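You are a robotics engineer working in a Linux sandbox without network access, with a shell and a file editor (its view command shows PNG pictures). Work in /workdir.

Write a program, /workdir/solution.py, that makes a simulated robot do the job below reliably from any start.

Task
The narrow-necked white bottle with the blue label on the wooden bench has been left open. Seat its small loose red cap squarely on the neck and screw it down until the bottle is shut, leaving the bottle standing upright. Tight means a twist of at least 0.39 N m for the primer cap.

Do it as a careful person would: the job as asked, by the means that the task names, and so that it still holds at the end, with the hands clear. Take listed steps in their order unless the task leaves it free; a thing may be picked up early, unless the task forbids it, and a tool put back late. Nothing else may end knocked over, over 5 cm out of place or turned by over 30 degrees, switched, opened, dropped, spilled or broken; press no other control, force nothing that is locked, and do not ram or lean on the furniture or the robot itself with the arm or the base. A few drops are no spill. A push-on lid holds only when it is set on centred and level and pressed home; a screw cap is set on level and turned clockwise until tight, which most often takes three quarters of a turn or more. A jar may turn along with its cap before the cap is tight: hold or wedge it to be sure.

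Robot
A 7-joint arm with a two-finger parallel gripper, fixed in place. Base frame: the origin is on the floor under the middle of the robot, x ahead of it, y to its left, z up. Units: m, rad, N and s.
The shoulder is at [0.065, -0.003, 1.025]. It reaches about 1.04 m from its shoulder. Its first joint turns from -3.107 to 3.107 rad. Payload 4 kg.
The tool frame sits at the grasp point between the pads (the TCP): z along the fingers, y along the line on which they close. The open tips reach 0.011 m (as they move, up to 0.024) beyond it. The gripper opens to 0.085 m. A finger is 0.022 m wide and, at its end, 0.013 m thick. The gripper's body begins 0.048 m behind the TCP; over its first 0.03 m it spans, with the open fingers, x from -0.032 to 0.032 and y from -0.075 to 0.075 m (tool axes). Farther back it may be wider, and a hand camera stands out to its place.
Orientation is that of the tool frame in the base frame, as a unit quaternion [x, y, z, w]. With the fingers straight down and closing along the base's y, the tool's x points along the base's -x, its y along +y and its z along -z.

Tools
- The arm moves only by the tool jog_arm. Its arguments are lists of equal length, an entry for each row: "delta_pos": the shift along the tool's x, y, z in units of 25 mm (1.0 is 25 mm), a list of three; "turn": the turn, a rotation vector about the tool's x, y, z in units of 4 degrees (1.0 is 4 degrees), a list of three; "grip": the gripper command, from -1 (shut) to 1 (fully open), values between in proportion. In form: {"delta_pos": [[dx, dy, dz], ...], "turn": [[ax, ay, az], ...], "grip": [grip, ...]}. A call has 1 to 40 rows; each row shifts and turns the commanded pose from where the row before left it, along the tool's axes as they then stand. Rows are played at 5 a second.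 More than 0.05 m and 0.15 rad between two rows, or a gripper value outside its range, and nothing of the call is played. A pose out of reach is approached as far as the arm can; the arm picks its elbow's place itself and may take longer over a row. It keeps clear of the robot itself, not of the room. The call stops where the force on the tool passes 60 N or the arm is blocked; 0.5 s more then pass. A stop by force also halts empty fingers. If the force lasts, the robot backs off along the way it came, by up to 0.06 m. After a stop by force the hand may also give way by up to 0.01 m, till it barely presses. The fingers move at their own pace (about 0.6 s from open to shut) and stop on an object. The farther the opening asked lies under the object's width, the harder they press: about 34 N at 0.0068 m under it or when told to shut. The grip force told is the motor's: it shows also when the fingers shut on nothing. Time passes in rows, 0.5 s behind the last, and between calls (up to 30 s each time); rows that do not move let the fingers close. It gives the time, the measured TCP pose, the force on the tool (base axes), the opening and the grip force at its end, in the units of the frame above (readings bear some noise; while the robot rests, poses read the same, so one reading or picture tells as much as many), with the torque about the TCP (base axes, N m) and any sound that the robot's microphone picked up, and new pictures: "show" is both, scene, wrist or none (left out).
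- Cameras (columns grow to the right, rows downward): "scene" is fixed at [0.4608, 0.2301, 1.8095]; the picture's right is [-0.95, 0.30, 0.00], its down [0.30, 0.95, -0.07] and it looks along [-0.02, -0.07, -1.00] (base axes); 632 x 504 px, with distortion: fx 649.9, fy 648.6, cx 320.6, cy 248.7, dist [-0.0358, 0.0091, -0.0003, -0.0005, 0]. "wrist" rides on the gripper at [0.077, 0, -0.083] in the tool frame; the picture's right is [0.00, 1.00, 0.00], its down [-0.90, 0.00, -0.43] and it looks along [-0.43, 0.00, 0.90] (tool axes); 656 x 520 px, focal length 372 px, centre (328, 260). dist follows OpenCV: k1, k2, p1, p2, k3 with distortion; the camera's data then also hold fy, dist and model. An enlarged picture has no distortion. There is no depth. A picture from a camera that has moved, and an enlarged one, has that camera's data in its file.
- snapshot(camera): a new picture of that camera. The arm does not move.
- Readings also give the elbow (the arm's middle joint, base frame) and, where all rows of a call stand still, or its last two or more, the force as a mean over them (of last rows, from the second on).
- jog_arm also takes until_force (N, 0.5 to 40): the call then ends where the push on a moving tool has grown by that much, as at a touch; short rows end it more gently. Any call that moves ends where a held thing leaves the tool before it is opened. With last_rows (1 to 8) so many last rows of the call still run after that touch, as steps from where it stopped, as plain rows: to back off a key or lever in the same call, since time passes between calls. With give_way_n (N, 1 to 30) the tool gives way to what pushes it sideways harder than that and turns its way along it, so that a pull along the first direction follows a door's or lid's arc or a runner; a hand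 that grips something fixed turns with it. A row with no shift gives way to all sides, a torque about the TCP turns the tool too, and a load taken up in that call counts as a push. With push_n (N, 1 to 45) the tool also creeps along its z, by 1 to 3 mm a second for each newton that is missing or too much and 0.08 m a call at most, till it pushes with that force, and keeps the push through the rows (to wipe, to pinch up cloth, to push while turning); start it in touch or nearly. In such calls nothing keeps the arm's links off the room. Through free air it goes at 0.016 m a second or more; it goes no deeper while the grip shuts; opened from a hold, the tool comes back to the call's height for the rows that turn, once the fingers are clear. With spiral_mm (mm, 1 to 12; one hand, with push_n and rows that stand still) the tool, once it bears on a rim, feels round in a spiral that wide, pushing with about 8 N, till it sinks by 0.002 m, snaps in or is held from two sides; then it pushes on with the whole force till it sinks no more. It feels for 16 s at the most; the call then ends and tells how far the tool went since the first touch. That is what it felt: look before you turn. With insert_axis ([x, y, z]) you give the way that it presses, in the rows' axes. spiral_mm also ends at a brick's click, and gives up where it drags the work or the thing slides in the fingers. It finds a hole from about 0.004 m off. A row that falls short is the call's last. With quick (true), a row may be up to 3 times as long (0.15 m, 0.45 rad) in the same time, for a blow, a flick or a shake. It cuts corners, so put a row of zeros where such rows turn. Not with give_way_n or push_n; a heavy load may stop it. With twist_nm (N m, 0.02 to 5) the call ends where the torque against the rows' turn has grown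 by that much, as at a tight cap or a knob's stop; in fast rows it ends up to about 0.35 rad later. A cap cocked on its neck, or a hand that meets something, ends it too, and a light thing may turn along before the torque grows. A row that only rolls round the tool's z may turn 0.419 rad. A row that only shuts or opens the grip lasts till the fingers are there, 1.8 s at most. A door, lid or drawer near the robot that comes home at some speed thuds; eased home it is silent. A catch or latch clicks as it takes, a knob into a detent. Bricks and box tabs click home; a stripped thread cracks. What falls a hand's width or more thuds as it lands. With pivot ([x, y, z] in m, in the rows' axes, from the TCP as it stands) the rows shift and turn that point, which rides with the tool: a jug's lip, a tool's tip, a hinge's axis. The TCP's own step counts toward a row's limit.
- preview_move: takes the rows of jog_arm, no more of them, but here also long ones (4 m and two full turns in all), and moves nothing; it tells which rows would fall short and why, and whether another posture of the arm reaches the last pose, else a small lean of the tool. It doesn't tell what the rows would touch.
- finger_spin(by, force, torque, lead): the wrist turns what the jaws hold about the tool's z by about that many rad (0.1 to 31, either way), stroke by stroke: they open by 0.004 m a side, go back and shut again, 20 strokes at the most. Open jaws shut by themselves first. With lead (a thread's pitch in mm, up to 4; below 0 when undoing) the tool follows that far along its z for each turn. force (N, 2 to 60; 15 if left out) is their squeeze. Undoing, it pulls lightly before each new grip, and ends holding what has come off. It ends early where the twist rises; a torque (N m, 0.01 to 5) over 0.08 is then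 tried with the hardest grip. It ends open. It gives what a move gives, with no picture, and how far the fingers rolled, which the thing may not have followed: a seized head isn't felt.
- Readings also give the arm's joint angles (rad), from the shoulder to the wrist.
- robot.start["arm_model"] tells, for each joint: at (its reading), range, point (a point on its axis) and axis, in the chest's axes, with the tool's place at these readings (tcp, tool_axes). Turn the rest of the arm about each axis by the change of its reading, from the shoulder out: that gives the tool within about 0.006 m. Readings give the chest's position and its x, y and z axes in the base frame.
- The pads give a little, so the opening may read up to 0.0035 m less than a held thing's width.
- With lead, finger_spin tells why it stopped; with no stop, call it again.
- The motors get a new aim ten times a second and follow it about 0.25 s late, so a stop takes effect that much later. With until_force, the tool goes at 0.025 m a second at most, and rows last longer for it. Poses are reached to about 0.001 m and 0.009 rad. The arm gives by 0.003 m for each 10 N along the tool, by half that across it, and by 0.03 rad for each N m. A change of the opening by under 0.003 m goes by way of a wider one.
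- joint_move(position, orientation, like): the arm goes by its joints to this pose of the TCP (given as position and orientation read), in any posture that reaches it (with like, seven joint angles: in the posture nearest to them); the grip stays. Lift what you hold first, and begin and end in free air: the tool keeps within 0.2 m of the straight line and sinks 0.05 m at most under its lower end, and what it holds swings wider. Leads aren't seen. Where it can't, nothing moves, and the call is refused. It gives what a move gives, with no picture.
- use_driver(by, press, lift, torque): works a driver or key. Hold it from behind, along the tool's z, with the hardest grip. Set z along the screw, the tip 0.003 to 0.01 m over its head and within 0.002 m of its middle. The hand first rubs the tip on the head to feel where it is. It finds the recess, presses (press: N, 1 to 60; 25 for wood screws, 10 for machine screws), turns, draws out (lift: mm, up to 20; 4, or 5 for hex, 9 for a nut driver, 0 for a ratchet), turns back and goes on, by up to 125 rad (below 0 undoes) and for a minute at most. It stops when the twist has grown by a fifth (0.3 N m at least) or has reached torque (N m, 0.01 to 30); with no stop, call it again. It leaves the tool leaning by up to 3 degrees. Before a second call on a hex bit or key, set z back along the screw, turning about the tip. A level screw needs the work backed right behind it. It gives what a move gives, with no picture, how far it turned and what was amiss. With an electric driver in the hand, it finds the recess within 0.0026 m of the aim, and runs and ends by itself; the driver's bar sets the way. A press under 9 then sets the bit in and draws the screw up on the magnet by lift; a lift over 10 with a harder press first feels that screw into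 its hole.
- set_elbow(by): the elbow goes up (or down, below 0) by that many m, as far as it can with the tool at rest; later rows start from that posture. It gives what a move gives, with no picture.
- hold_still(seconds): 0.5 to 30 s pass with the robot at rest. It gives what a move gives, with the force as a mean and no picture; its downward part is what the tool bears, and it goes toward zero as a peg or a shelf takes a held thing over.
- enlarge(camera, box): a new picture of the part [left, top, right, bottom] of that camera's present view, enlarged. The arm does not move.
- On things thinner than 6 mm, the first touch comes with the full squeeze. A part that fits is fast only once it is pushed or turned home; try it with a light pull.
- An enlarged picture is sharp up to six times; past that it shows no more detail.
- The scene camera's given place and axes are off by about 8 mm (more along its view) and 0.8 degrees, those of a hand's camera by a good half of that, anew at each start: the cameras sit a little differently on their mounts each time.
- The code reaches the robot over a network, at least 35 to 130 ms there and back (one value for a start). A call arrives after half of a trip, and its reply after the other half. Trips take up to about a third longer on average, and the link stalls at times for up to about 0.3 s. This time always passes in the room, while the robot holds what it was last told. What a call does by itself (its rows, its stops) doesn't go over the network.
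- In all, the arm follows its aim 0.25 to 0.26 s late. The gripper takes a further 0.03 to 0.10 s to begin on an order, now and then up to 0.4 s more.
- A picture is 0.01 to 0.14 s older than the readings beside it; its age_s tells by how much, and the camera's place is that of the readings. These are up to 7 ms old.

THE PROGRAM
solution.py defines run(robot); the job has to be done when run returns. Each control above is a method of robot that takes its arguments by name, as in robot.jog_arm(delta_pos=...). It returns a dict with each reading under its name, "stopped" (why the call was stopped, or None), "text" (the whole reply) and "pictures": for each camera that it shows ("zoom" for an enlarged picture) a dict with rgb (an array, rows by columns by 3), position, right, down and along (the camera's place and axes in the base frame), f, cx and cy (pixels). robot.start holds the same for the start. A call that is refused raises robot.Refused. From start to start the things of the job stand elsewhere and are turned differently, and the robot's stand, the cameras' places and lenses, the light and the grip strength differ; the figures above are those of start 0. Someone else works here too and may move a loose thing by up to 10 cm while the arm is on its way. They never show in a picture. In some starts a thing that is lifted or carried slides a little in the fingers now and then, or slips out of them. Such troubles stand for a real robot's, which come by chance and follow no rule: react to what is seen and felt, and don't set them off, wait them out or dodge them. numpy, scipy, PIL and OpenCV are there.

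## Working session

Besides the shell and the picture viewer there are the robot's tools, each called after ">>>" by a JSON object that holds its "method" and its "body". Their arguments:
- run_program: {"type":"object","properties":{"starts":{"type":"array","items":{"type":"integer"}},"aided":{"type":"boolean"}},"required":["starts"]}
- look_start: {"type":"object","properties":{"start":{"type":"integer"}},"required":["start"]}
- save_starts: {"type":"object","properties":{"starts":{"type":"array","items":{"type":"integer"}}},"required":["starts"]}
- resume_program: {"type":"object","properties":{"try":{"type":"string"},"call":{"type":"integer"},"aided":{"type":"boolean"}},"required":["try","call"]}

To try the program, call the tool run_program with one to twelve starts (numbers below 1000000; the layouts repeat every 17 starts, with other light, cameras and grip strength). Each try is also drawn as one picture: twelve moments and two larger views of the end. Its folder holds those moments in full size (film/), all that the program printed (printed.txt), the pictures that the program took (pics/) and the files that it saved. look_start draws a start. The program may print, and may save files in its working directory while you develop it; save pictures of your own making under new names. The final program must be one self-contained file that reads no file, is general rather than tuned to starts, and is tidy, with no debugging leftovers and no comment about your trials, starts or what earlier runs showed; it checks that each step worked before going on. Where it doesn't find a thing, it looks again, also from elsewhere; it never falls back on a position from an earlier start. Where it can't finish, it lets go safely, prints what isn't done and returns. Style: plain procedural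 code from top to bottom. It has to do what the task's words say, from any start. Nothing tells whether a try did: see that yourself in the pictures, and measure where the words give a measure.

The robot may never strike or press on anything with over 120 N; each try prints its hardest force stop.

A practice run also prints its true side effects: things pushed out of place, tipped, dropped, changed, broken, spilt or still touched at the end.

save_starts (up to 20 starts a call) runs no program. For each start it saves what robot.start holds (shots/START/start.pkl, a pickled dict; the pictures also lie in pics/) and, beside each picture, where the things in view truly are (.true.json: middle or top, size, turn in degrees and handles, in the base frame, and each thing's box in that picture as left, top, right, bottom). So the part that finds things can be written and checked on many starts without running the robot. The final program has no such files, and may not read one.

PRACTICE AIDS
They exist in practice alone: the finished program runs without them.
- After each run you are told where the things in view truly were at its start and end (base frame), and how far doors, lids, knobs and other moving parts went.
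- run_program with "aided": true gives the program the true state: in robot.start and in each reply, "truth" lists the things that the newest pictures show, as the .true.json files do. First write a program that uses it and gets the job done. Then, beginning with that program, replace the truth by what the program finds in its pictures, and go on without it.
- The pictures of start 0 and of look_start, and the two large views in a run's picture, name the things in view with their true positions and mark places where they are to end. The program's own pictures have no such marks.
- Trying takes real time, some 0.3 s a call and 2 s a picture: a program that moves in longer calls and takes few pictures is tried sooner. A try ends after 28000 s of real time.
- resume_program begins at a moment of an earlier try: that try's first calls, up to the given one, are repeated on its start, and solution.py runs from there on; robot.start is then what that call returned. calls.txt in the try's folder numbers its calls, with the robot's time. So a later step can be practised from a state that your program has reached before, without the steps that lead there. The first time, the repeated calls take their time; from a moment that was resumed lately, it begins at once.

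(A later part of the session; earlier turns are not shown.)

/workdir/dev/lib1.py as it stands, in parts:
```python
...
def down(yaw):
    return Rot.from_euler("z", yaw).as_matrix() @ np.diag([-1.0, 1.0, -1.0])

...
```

View /workdir/dev/a.png

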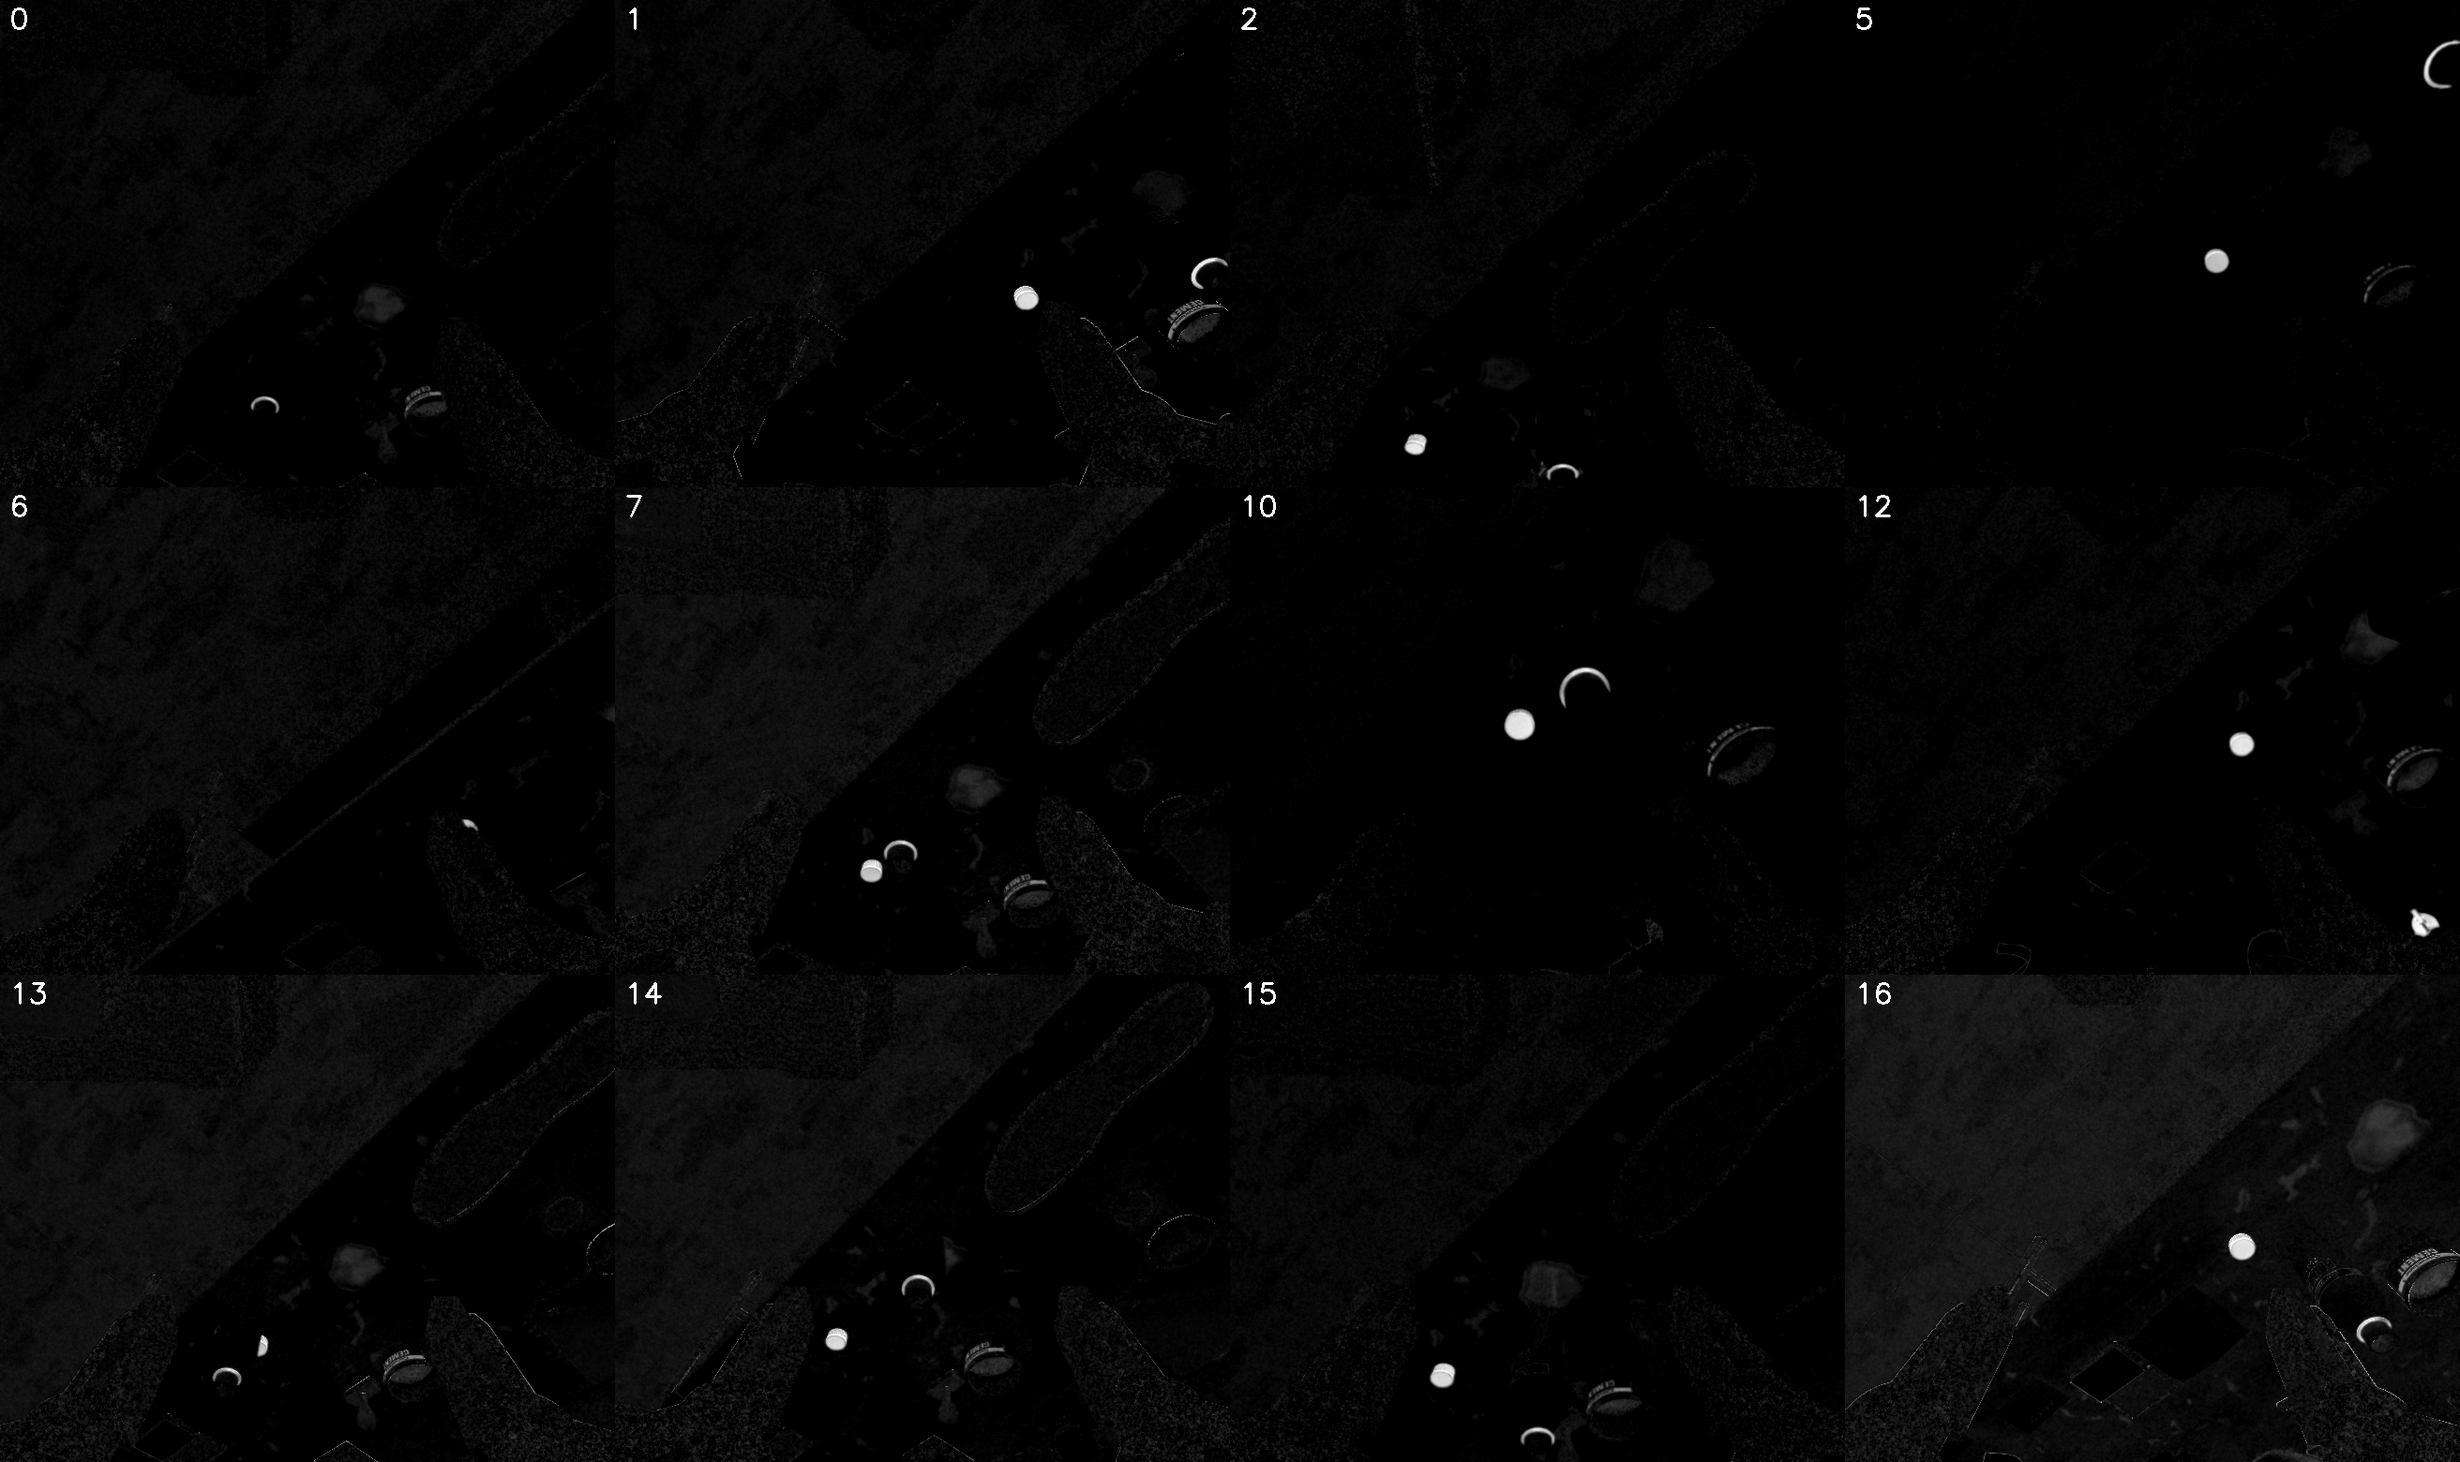

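View /workdir/dev/b.png

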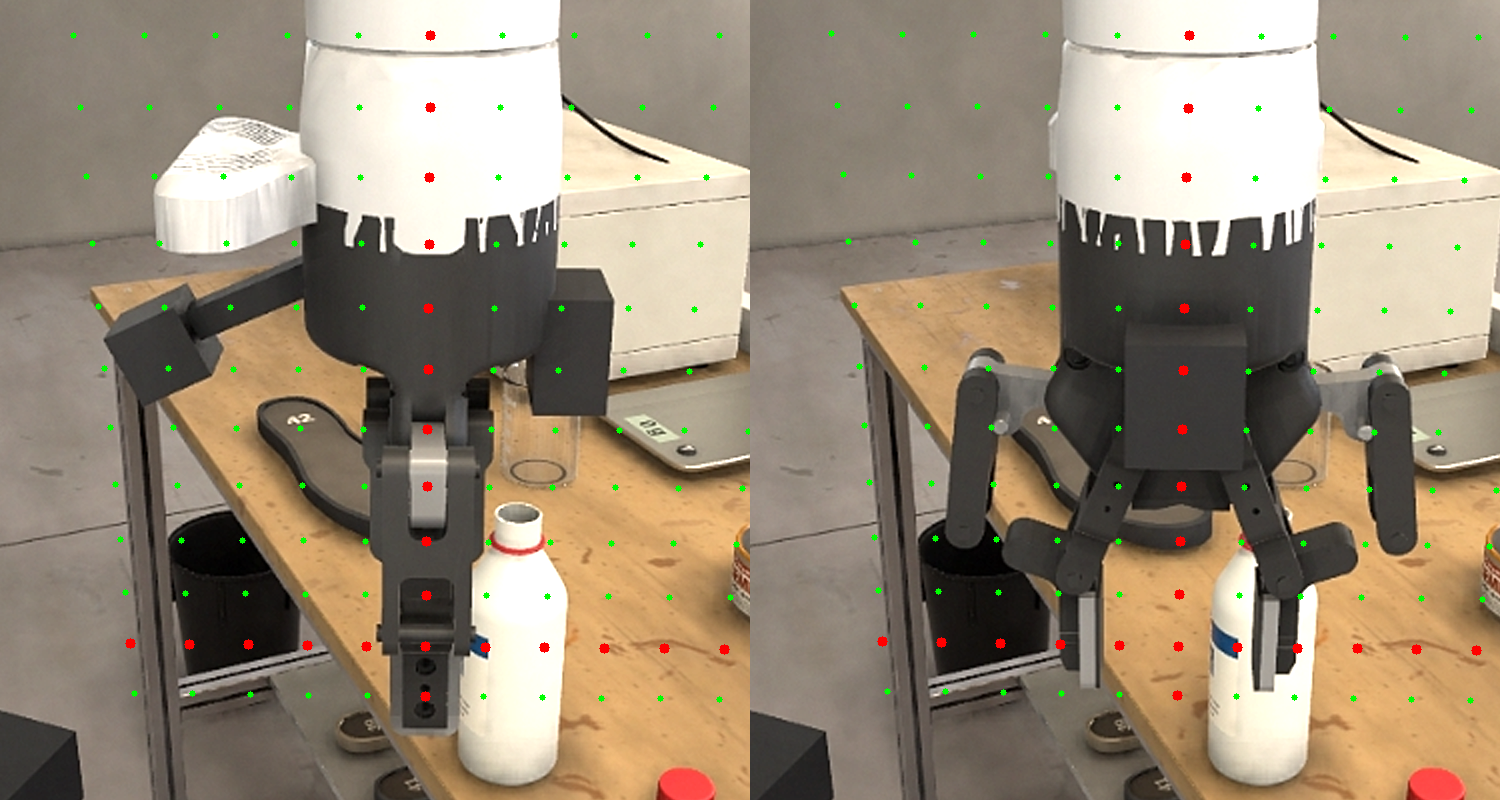

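```bash
cd /workdir; mkdir -p src; cat > src/a_head.py <<'E'
"""Screw the loose red cap onto the open white bottle.

The hand camera finds the bottle and is calibrated on its mouth. The cap is picked
up, set on the neck and run down. The fingertips then press on the cap, so that the
bench holds the bottle, and give it the final, measured twist.
"""
import cv2
import numpy as np
from scipy.optimize import least_squares
from scipy.spatial.transform import Rotation

# Sizes in m. The bench height is only a first guess; it is measured on the bottle.
BENCH_GUESS = 0.85
BOTTLE_HEIGHT = 0.168
BOTTLE_RADIUS = 0.030
MOUTH_RADIUS = 0.0120      # inside of the neck
COLLAR_DROP = 0.017        # the red collar lies this far under the mouth
CAP_RADIUS = 0.0158
CAP_HEIGHT = 0.016
CAP_BEVEL = 0.0006

UP = np.array([0.0, 0.0, 1.0])
E
cat > src/b_pictures.py <<'E'


# ---------------------------------------------------------------- pictures

def camera_pose(picture, mount):
    """Place and axes (rows: right, down, along) of a picture, with the mount's error taken out."""
    axes = np.array([picture["right"], picture["down"], picture["along"]], float)
    place = np.array(picture["position"], float) + mount[:3] @ axes
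    return place, Rotation.from_rotvec(mount[3:]).as_matrix() @ axes


def project(picture, mount, points):
    """Pixel (column, row) of points in the base frame."""
    place, axes = camera_pose(picture, mount)
    seen = (np.asarray(points) - place) @ axes.T
    flat = seen[..., :2] / np.maximum(seen[..., 2:], 1e-3)
    focal = [picture["f"], picture.get("fy", picture["f"])]
    return flat * focal + [picture["cx"] - 0.5, picture["cy"] - 0.5]


def sample(image, pixels):
    """The image's values at a 2-D array of pixels; zero outside it."""
    pixels = np.clip(pixels, -10, 10000).astype(np.float32)
    return cv2.remap(image, pixels[..., 0], pixels[..., 1], cv2.INTER_LINEAR)


def level_grid(centre, half, step):
    """Points of a level square around centre."""
    line = np.arange(-half, half + step / 2, step)
    x, y = np.meshgrid(line, line, indexing="ij")
    return np.stack([x, y, np.zeros_like(x)], -1) + centre


def spokes(count):
    """Level unit vectors all the way round."""
    angle = np.arange(count) * 2 * np.pi / count
    return np.stack([np.cos(angle), np.sin(angle), np.zeros(count)], -1)


def smooth_colours(picture):
    return np.moveaxis(cv2.GaussianBlur(picture["rgb"].astype(np.float32), (0, 0), 0.7), 2, 0)


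def redness(picture):
    """About 0.6 on red plastic and under 0.2 on wood and stains, in light and in shade."""
    red, green, blue = smooth_colours(picture)
    return np.maximum((red - green - np.abs(green - blue)) / (red + 20), 0)


def whiteness(picture):
    red, green, blue = smooth_colours(picture)
    return ((np.abs(red - blue) < 0.33 * red) & (green > 45)).astype(np.float32)


def ring_mean(image, step, inner, outer):
    """Mean of a plan view over a ring around each of its points."""
    radius = np.linalg.norm(level_grid(np.zeros(3), step * np.ceil(outer / step), step), axis=-1)
    kernel = ((radius >= inner) & (radius <= outer)).astype(np.float32)
    return cv2.filter2D(image, -1, kernel / kernel.sum(), borderType=cv2.BORDER_CONSTANT)


def spot_mouth(picture, mount, bench):
    """Rough place of the bottle's mouth, from the red collar on its white shoulder, or None."""
    step = 0.0012
    place, axes = camera_pose(picture, mount)
    centre = place + 0.25 * axes[2]
    centre[2] = bench + BOTTLE_HEIGHT - COLLAR_DROP
    grid = level_grid(centre, 0.45, step)
    pixels = project(picture, mount, grid)
    red, white = sample(redness(picture), pixels), sample(whiteness(picture), pixels)
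    score = (ring_mean(red, step, 0.0125, 0.0165) - ring_mean(red, step, 0, 0.011)
             - ring_mean(red, step, 0.019, 0.024))
    score[ring_mean(white, step, 0.018, 0.024) < 0.4] = 0
    best = np.unravel_index(np.argmax(score), score.shape)
    return grid[best] + COLLAR_DROP * UP if score[best] > 0.09 else None


def spot_caps(picture, mount, bench):
    """Rough middles of the compact red things of the cap's size on the bench."""
    step = 0.0012
    place, axes = camera_pose(picture, mount)
    centre = place + 0.3 * axes[2]
    centre[2] = bench + CAP_HEIGHT / 2
    grid = level_grid(centre, 0.5, step)
    mask = (sample(redness(picture), project(picture, mount, grid)) > 0.3).astype(np.uint8)
    mask = cv2.morphologyEx(mask, cv2.MORPH_OPEN, np.ones((3, 3), np.uint8))
    found = []
    for outline in cv2.findContours(mask, cv2.RETR_EXTERNAL, cv2.CHAIN_APPROX_NONE)[0]:
        area = cv2.contourArea(outline)
        if not 0.0004 < area * step ** 2 < 0.002:
            continue
        (column, row), sides, _ = cv2.minAreaRect(outline)
        if area > 0.85 * cv2.contourArea(cv2.convexHull(outline)) and max(sides) < 2.4 * min(sides):
            found.append(grid[int(round(row)), int(round(column))])
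    return found


def fit_mouth(picture, mount, guess, reach):
    """Middle of the mouth, at the height of guess and within reach of it, from the inner edge
    of its rim. Gives the middle and the edge's radius at that height, or None."""
    grey = cv2.GaussianBlur(picture["rgb"][..., 1].astype(np.float32), (0, 0), 1.2)
    grey = np.log(grey + 15)
    clear = (redness(picture) < 0.25).astype(np.float32)
    rays = spokes(72)

    centres = level_grid(guess, reach, 0.0004).reshape(-1, 1, 3)
    rim = sample(grey, project(picture, mount, centres + (MOUTH_RADIUS + 0.0005) * rays[::2]))
    hole = sample(grey, project(picture, mount, centres + (MOUTH_RADIUS - 0.0012) * rays[::2]))
    centre = centres[np.argmax(np.clip(rim - hole, -0.2, 0.3).mean(1)), 0]

    radius = MOUTH_RADIUS
    for window in (0.0012, 0.0005):
        radii = radius + np.linspace(-window, window, 61)
        pixels = project(picture, mount, centre + radii[:, None] * rays[:, None])
        slope = np.gradient(sample(np.exp(grey), pixels), radii, axis=1)
        strong = (slope.max(1) > 25 / 0.001) & (sample(clear, pixels).min(1) > 0.5)
        if strong.sum() < 30:
            return None
        edge = (centre + radii[slope.argmax(1), None] * rays)[strong, :2]
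        fit = least_squares(lambda p: np.linalg.norm(edge - p[:2], axis=1) - p[2],
                            [centre[0], centre[1], radius], loss="cauchy", f_scale=0.0001, x_scale=0.001)
        centre, radius = np.array([fit.x[0], fit.x[1], guess[2]]), fit.x[2]
    if (np.abs(fit.fun) < 0.00015).sum() < 32 or abs(radius / MOUTH_RADIUS - 1) > 0.15:
        return None
    return centre, radius


def cap_points(centre, axis):
    """Points on the cap's edges; axis points to its closed top."""
    across = np.cross(axis, np.eye(3)[np.argmin(np.abs(axis))])
    across /= np.linalg.norm(across)
    rays = spokes(90) @ np.array([across, np.cross(axis, across), axis])
    half = CAP_HEIGHT / 2
    rings = ((CAP_RADIUS, -half), (CAP_RADIUS, half - CAP_BEVEL), (CAP_RADIUS - CAP_BEVEL, half))
    return np.concatenate([centre + radius * rays + height * axis for radius, height in rings])


def cap_outline(picture, mount, guess):
    """Outline pixels of the red patch nearest to guess, or None if there is no whole one."""
    mask = (redness(picture) > 0.25).astype(np.uint8)
    size = int(picture["f"] / 100) | 1
    mask = cv2.morphologyEx(mask, cv2.MORPH_OPEN, cv2.getStructuringElement(cv2.MORPH_ELLIPSE, (size, size)))
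    pixel = project(picture, mount, guess)
    radius = picture["f"] * CAP_RADIUS / np.linalg.norm(guess - picture["position"])
    outlines = [o for o in cv2.findContours(mask, cv2.RETR_EXTERNAL, cv2.CHAIN_APPROX_NONE)[0]
                if cv2.contourArea(o) > 1.3 * radius ** 2]
    if not outlines:
        return None
    outline = min(outlines, key=lambda o: np.linalg.norm(o[:, 0].mean(0) - pixel))[:, 0]
    height, width = mask.shape
    if outline.min() == 0 or outline[:, 0].max() == width - 1 or outline[:, 1].max() == height - 1:
        return None
    return outline.astype(float)


def outline_misfit(picture, mount, outline, centre, axis, directions):
    """How far (m) the cap's silhouette in this pose reaches past the outline, in each direction."""
    model = project(picture, mount, cap_points(centre, axis))
    scale = np.linalg.norm(centre - picture["position"]) / picture["f"]
    return ((model @ directions.T).max(0) - (outline @ directions.T).max(0) - 0.5) * scale
E
cat > dev/t_vis.py <<'E'
import pickle,json,time
exec(open('src/a_head.py').read()+open('src/b_pictures.py').read())
M=np.zeros(6)
for i in range(17):
    s=pickle.load(open(f'shots/{i}/start.pkl','rb')); p=s['pictures']['wrist']
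    T={t['name']:t for c in ('scene','wrist') for t in json.load(open(f'shots/{i}/pics/000_{c}.true.json'))['things']}
    t=time.time(); m=spot_mouth(p,M,0.85); c=spot_caps(p,M,0.85)
    R=Rotation.from_quat(s['orientation']).as_matrix()
    print(i, None if m is None else np.round((m-T['primer bottle']['centre'])[:2]*1000), [np.round(x,3) for x in c], T.get('primer cap',{}).get('centre'), round(time.time()-t,2), np.round((p['position']-s['position'])@R,4), np.round(p['along']@R,3))
L=pickle.load(open('runs/009_start4/log.pkl','rb'))
for tag,r in L:
    if tag=='mouth':
        print(fit_mouth(r['pictures']['zoom'],M,np.array([0.513,0.176,1.018]),0.012))
    if tag in('cap','held') and 'zoom' in r.get('pictures',{}) and r['pictures']['zoom']['f']<2000:
        z=r['pictures']['zoom']; g=np.array([t for t in r['truth'] if t['name']=='primer cap'][0]['centre'])
        o=cap_outline(z,M,g)
        if o is None: print('none'); continue
        D=spokes(36)[:,:2]
        f=least_squares(lambda p:outline_misfit(z,M,o,p,UP,D),g,x_scale=0.001)
        print(f.x,g,np.round(f.fun*1000,2))
E
python3 dev/t_vis.py
```

```text
0 [ 7. -2.] [] None 0.57 [ 0.077  -0.     -0.0827] [-0.428 -0.     0.904]
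1 [-1. -8.] [array([0.583, 0.199, 0.858])] [0.587, 0.205, 0.858] 0.46 [ 0.0766 -0.0003 -0.0821] [-0.43  -0.002  0.903]
2 [ 1. -1.] [array([0.546, 0.168, 0.858])] None 0.45 [ 0.0768  0.     -0.0823] [-0.429  0.002  0.903]
3 [ 7. -1.] [array([0.633, 0.166, 0.858])] [0.622, 0.17, 0.858] 0.44 [ 0.0769 -0.     -0.0826] [-0.43  -0.001  0.903]
4 [-4.  3.] [array([0.619, 0.175, 0.858])] [0.622, 0.17, 0.858] 0.38 [ 0.077  -0.0004 -0.0821] [-0.432 -0.001  0.902]
5 [-1.  4.] [array([0.519, 0.21 , 0.858])] [0.516, 0.205, 0.858] 0.39 [ 0.077   0.0003 -0.0827] [-0.431 -0.001  0.902]
6 None [] [0.658, 0.205, 0.858] 0.36 [ 0.0768  0.0002 -0.0826] [-0.431  0.     0.903]
7 [-1. -2.] [array([0.552, 0.238, 0.858])] None 0.31 [ 0.0767  0.0001 -0.0823] [-0.43   0.001  0.903]
8 None [array([0.586, 0.142, 0.858])] [0.587, 0.135, 0.858] 0.3 [ 0.0768  0.0001 -0.0824] [-0.43  -0.     0.903]
9 None [array([0.625, 0.164, 0.858])] [0.622, 0.17, 0.858] 0.31 [ 0.0766  0.0001 -0.0823] [-0.43   0.002  0.903]
10 [3. 4.] [array([0.557, 0.173, 0.858])] [0.551, 0.17, 0.858] 0.3 [ 0.0766  0.0003 -0.0824] [-0.431 -0.     0.902]
11 [2. 1.] [array([0.588, 0.206, 0.858])] None 0.4 [ 0.0772 -0.0001 -0.0823] [-0.429 -0.     0.903]
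12 None [array([0.524, 0.2  , 0.858])] [0.516, 0.205, 0.858] 0.41 [ 0.0768  0.0001 -0.0825] [-0.43   0.002  0.903]
13 [11. -6.] [] None 0.3 [ 0.0771  0.0001 -0.0824] [-0.43  -0.     0.903]
14 [0. 2.] [array([0.55 , 0.17 , 0.858])] None 0.34 [ 0.0767 -0.0004 -0.0822] [-0.428 -0.001  0.904]
15 [5. 4.] [array([0.559, 0.174, 0.858])] None 0.4 [ 0.0767 -0.0002 -0.0827] [-0.431  0.001  0.902]
16 [ 5. -1.] [array([0.592, 0.273, 0.858])] [0.587, 0.276, 0.858] 0.31 [ 0.0768 -0.0003 -0.0822] [-0.43   0.001  0.903]
(array([0.50958852, 0.17989159, 1.018     ]), np.float64(0.0115988379558699))
(array([0.51832224, 0.17919916, 1.018     ]), np.float64(0.01163182812893578))
(array([0.51794375, 0.17061551, 1.018     ]), np.float64(0.011623934565769899))
[0.62176677 0.16387004 0.85649697] [0.622 0.17  0.858] [ 0.01  0.03  0.04  0.05  0.04  0.04  0.03  0.04  0.04  0.14  0.   -0.
  0.01  0.02  0.02 -0.01 -0.01 -0.12 -0.2  -0.19 -0.08 -0.01  0.09  0.08
  0.11  0.07  0.07  0.16  0.04  0.06  0.03  0.02 -0.03 -0.18 -0.29 -0.18]
none
none
```

```bash
cd /workdir && ls -la . src dev runs && cat src/a_head.py src/b_pictures.py
```

```text
.:
total 40
drwxr-xr-x  8 agent agent 4096 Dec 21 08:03 .
drwxr-xr-x 22 root  root  4096 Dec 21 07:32 ..
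drwxr-xr-x  2 agent agent 4096 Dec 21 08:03 dev
drwxr-xr-x  2 agent agent 4096 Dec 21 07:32 pics
drwxr-xr-x 10 agent agent 4096 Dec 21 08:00 runs
drwxr-xr-x 19 agent agent 4096 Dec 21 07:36 shots
-rw-r--r--  1 agent agent 6001 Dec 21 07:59 solution.py
drwxr-xr-x  2 agent agent 4096 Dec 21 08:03 src
drwxr-xr-x  3 agent agent 4096 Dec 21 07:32 start0

dev:
total 16488
drwxr-xr-x 2 agent agent    4096 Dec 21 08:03 .
drwxr-xr-x 8 agent agent    4096 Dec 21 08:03 ..
-rw-r--r-- 1 agent agent 1178198 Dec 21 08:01 a.png
-rw-r--r-- 1 agent agent 1419020 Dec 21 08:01 b.png
-rw-r--r-- 1 agent agent    1863 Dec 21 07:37 lib0.py
-rw-r--r-- 1 agent agent    3813 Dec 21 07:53 lib1.py
-rw-r--r-- 1 agent agent 2460593 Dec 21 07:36 m_scene_0.png
-rw-r--r-- 1 agent agent 2318541 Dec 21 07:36 m_scene_1.png
-rw-r--r-- 1 agent agent 2071043 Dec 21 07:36 m_scene_2.png
-rw-r--r-- 1 agent agent 2515150 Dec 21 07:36 m_wrist_0.png
-rw-r--r-- 1 agent agent 2607909 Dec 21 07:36 m_wrist_1.png
-rw-r--r-- 1 agent agent 2261275 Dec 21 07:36 m_wrist_2.png
-rw-r--r-- 1 agent agent     415 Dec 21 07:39 mont.py
-rw-r--r-- 1 agent agent     494 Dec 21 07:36 montage.py
-rw-r--r-- 1 agent agent    1303 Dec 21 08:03 t_vis.py
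-rw-r--r-- 1 agent agent    2266 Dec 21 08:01 v1.py

runs:
total 40
drwxr-xr-x 10 agent agent 4096 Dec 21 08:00 .
drwxr-xr-x  8 agent agent 4096 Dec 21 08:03 ..
drwxr-xr-x  4 agent agent 4096 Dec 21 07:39 002_start4
drwxr-xr-x  4 agent agent 4096 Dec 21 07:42 003_start4
drwxr-xr-x  4 agent agent 4096 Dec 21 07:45 004_start4
drwxr-xr-x  4 agent agent 4096 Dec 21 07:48 005_start4
drwxr-xr-x  4 agent agent 4096 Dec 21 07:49 006_start4
drwxr-xr-x  4 agent agent 4096 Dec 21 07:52 007_start4
drwxr-xr-x  4 agent agent 4096 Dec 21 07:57 008_start4
drwxr-xr-x  4 agent agent 4096 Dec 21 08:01 009_start4

src:
total 20
drwxr-xr-x 2 agent agent 4096 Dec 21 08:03 .
drwxr-xr-x 8 agent agent 4096 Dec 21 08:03 ..
-rw-r--r-- 1 agent agent  766 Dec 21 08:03 a_head.py
-rw-r--r-- 1 agent agent 7560 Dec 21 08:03 b_pictures.py
"""Screw the loose red cap onto the open white bottle.

The hand camera finds the bottle and is calibrated on its mouth. The cap is picked
up, set on the neck and run down. The fingertips then press on the cap, so that the
bench holds the bottle, and give it the final, measured twist.
"""
import cv2
import numpy as np
from scipy.optimize import least_squares
from scipy.spatial.transform import Rotation

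# Sizes in m. The bench height is only a first guess; it is measured on the bottle.
BENCH_GUESS = 0.85
BOTTLE_HEIGHT = 0.168
BOTTLE_RADIUS = 0.030
MOUTH_RADIUS = 0.0120      # inside of the neck
COLLAR_DROP = 0.017        # the red collar lies this far under the mouth
CAP_RADIUS = 0.0158
CAP_HEIGHT = 0.016
CAP_BEVEL = 0.0006

UP = np.array([0.0, 0.0, 1.0])


# ---------------------------------------------------------------- pictures

def camera_pose(picture, mount):
    """Place and axes (rows: right, down, along) of a picture, with the mount's error taken out."""
    axes = np.array([picture["right"], picture["down"], picture["along"]], float)
    place = np.array(picture["position"], float) + mount[:3] @ axes
    return place, Rotation.from_rotvec(mount[3:]).as_matrix() @ axes


def project(picture, mount, points):
    """Pixel (column, row) of points in the base frame."""
    place, axes = camera_pose(picture, mount)
    seen = (np.asarray(points) - place) @ axes.T
    flat = seen[..., :2] / np.maximum(seen[..., 2:], 1e-3)
    focal = [picture["f"], picture.get("fy", picture["f"])]
    return flat * focal + [picture["cx"] - 0.5, picture["cy"] - 0.5]


def sample(image, pixels):
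    """The image's values at a 2-D array of pixels; zero outside it."""
    pixels = np.clip(pixels, -10, 10000).astype(np.float32)
    return cv2.remap(image, pixels[..., 0], pixels[..., 1], cv2.INTER_LINEAR)


def level_grid(centre, half, step):
    """Points of a level square around centre."""
    line = np.arange(-half, half + step / 2, step)
    x, y = np.meshgrid(line, line, indexing="ij")
    return np.stack([x, y, np.zeros_like(x)], -1) + centre


def spokes(count):
    """Level unit vectors all the way round."""
    angle = np.arange(count) * 2 * np.pi / count
    return np.stack([np.cos(angle), np.sin(angle), np.zeros(count)], -1)


def smooth_colours(picture):
    return np.moveaxis(cv2.GaussianBlur(picture["rgb"].astype(np.float32), (0, 0), 0.7), 2, 0)


def redness(picture):
    """About 0.6 on red plastic and under 0.2 on wood and stains, in light and in shade."""
    red, green, blue = smooth_colours(picture)
    return np.maximum((red - green - np.abs(green - blue)) / (red + 20), 0)


def whiteness(picture):
    red, green, blue = smooth_colours(picture)
    return ((np.abs(red - blue) < 0.33 * red) & (green > 45)).astype(np.float32)


def ring_mean(image, step, inner, outer):
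    """Mean of a plan view over a ring around each of its points."""
    radius = np.linalg.norm(level_grid(np.zeros(3), step * np.ceil(outer / step), step), axis=-1)
    kernel = ((radius >= inner) & (radius <= outer)).astype(np.float32)
    return cv2.filter2D(image, -1, kernel / kernel.sum(), borderType=cv2.BORDER_CONSTANT)


def spot_mouth(picture, mount, bench):
    """Rough place of the bottle's mouth, from the red collar on its white shoulder, or None."""
    step = 0.0012
    place, axes = camera_pose(picture, mount)
    centre = place + 0.25 * axes[2]
    centre[2] = bench + BOTTLE_HEIGHT - COLLAR_DROP
    grid = level_grid(centre, 0.45, step)
    pixels = project(picture, mount, grid)
    red, white = sample(redness(picture), pixels), sample(whiteness(picture), pixels)
    score = (ring_mean(red, step, 0.0125, 0.0165) - ring_mean(red, step, 0, 0.011)
             - ring_mean(red, step, 0.019, 0.024))
    score[ring_mean(white, step, 0.018, 0.024) < 0.4] = 0
    best = np.unravel_index(np.argmax(score), score.shape)
    return grid[best] + COLLAR_DROP * UP if score[best] > 0.09 else None


def spot_caps(picture, mount, bench):
    """Rough middles of the compact red things of the cap's size on the bench."""
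    step = 0.0012
    place, axes = camera_pose(picture, mount)
    centre = place + 0.3 * axes[2]
    centre[2] = bench + CAP_HEIGHT / 2
    grid = level_grid(centre, 0.5, step)
    mask = (sample(redness(picture), project(picture, mount, grid)) > 0.3).astype(np.uint8)
    mask = cv2.morphologyEx(mask, cv2.MORPH_OPEN, np.ones((3, 3), np.uint8))
    found = []
    for outline in cv2.findContours(mask, cv2.RETR_EXTERNAL, cv2.CHAIN_APPROX_NONE)[0]:
        area = cv2.contourArea(outline)
        if not 0.0004 < area * step ** 2 < 0.002:
            continue
        (column, row), sides, _ = cv2.minAreaRect(outline)
        if area > 0.85 * cv2.contourArea(cv2.convexHull(outline)) and max(sides) < 2.4 * min(sides):
            found.append(grid[int(round(row)), int(round(column))])
    return found


def fit_mouth(picture, mount, guess, reach):
    """Middle of the mouth, at the height of guess and within reach of it, from the inner edge
    of its rim. Gives the middle and the edge's radius at that height, or None."""
    grey = cv2.GaussianBlur(picture["rgb"][..., 1].astype(np.float32), (0, 0), 1.2)
    grey = np.log(grey + 15)
    clear = (redness(picture) < 0.25).astype(np.float32)
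    rays = spokes(72)

    centres = level_grid(guess, reach, 0.0004).reshape(-1, 1, 3)
    rim = sample(grey, project(picture, mount, centres + (MOUTH_RADIUS + 0.0005) * rays[::2]))
    hole = sample(grey, project(picture, mount, centres + (MOUTH_RADIUS - 0.0012) * rays[::2]))
    centre = centres[np.argmax(np.clip(rim - hole, -0.2, 0.3).mean(1)), 0]

    radius = MOUTH_RADIUS
    for window in (0.0012, 0.0005):
        radii = radius + np.linspace(-window, window, 61)
        pixels = project(picture, mount, centre + radii[:, None] * rays[:, None])
        slope = np.gradient(sample(np.exp(grey), pixels), radii, axis=1)
        strong = (slope.max(1) > 25 / 0.001) & (sample(clear, pixels).min(1) > 0.5)
        if strong.sum() < 30:
            return None
        edge = (centre + radii[slope.argmax(1), None] * rays)[strong, :2]
        fit = least_squares(lambda p: np.linalg.norm(edge - p[:2], axis=1) - p[2],
                            [centre[0], centre[1], radius], loss="cauchy", f_scale=0.0001, x_scale=0.001)
        centre, radius = np.array([fit.x[0], fit.x[1], guess[2]]), fit.x[2]
    if (np.abs(fit.fun) < 0.00015).sum() < 32 or abs(radius / MOUTH_RADIUS - 1) > 0.15:
        return None
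    return centre, radius


def cap_points(centre, axis):
    """Points on the cap's edges; axis points to its closed top."""
    across = np.cross(axis, np.eye(3)[np.argmin(np.abs(axis))])
    across /= np.linalg.norm(across)
    rays = spokes(90) @ np.array([across, np.cross(axis, across), axis])
    half = CAP_HEIGHT / 2
    rings = ((CAP_RADIUS, -half), (CAP_RADIUS, half - CAP_BEVEL), (CAP_RADIUS - CAP_BEVEL, half))
    return np.concatenate([centre + radius * rays + height * axis for radius, height in rings])


def cap_outline(picture, mount, guess):
    """Outline pixels of the red patch nearest to guess, or None if there is no whole one."""
    mask = (redness(picture) > 0.25).astype(np.uint8)
    size = int(picture["f"] / 100) | 1
    mask = cv2.morphologyEx(mask, cv2.MORPH_OPEN, cv2.getStructuringElement(cv2.MORPH_ELLIPSE, (size, size)))
    pixel = project(picture, mount, guess)
    radius = picture["f"] * CAP_RADIUS / np.linalg.norm(guess - picture["position"])
    outlines = [o for o in cv2.findContours(mask, cv2.RETR_EXTERNAL, cv2.CHAIN_APPROX_NONE)[0]
                if cv2.contourArea(o) > 1.3 * radius ** 2]
    if not outlines:
        return None
    outline = min(outlines, key=lambda o: np.linalg.norm(o[:, 0].mean(0) - pixel))[:, 0]
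    height, width = mask.shape
    if outline.min() == 0 or outline[:, 0].max() == width - 1 or outline[:, 1].max() == height - 1:
        return None
    return outline.astype(float)


def outline_misfit(picture, mount, outline, centre, axis, directions):
    """How far (m) the cap's silhouette in this pose reaches past the outline, in each direction."""
    model = project(picture, mount, cap_points(centre, axis))
    scale = np.linalg.norm(centre - picture["position"]) / picture["f"]
    return ((model @ directions.T).max(0) - (outline @ directions.T).max(0) - 0.5) * scale
```

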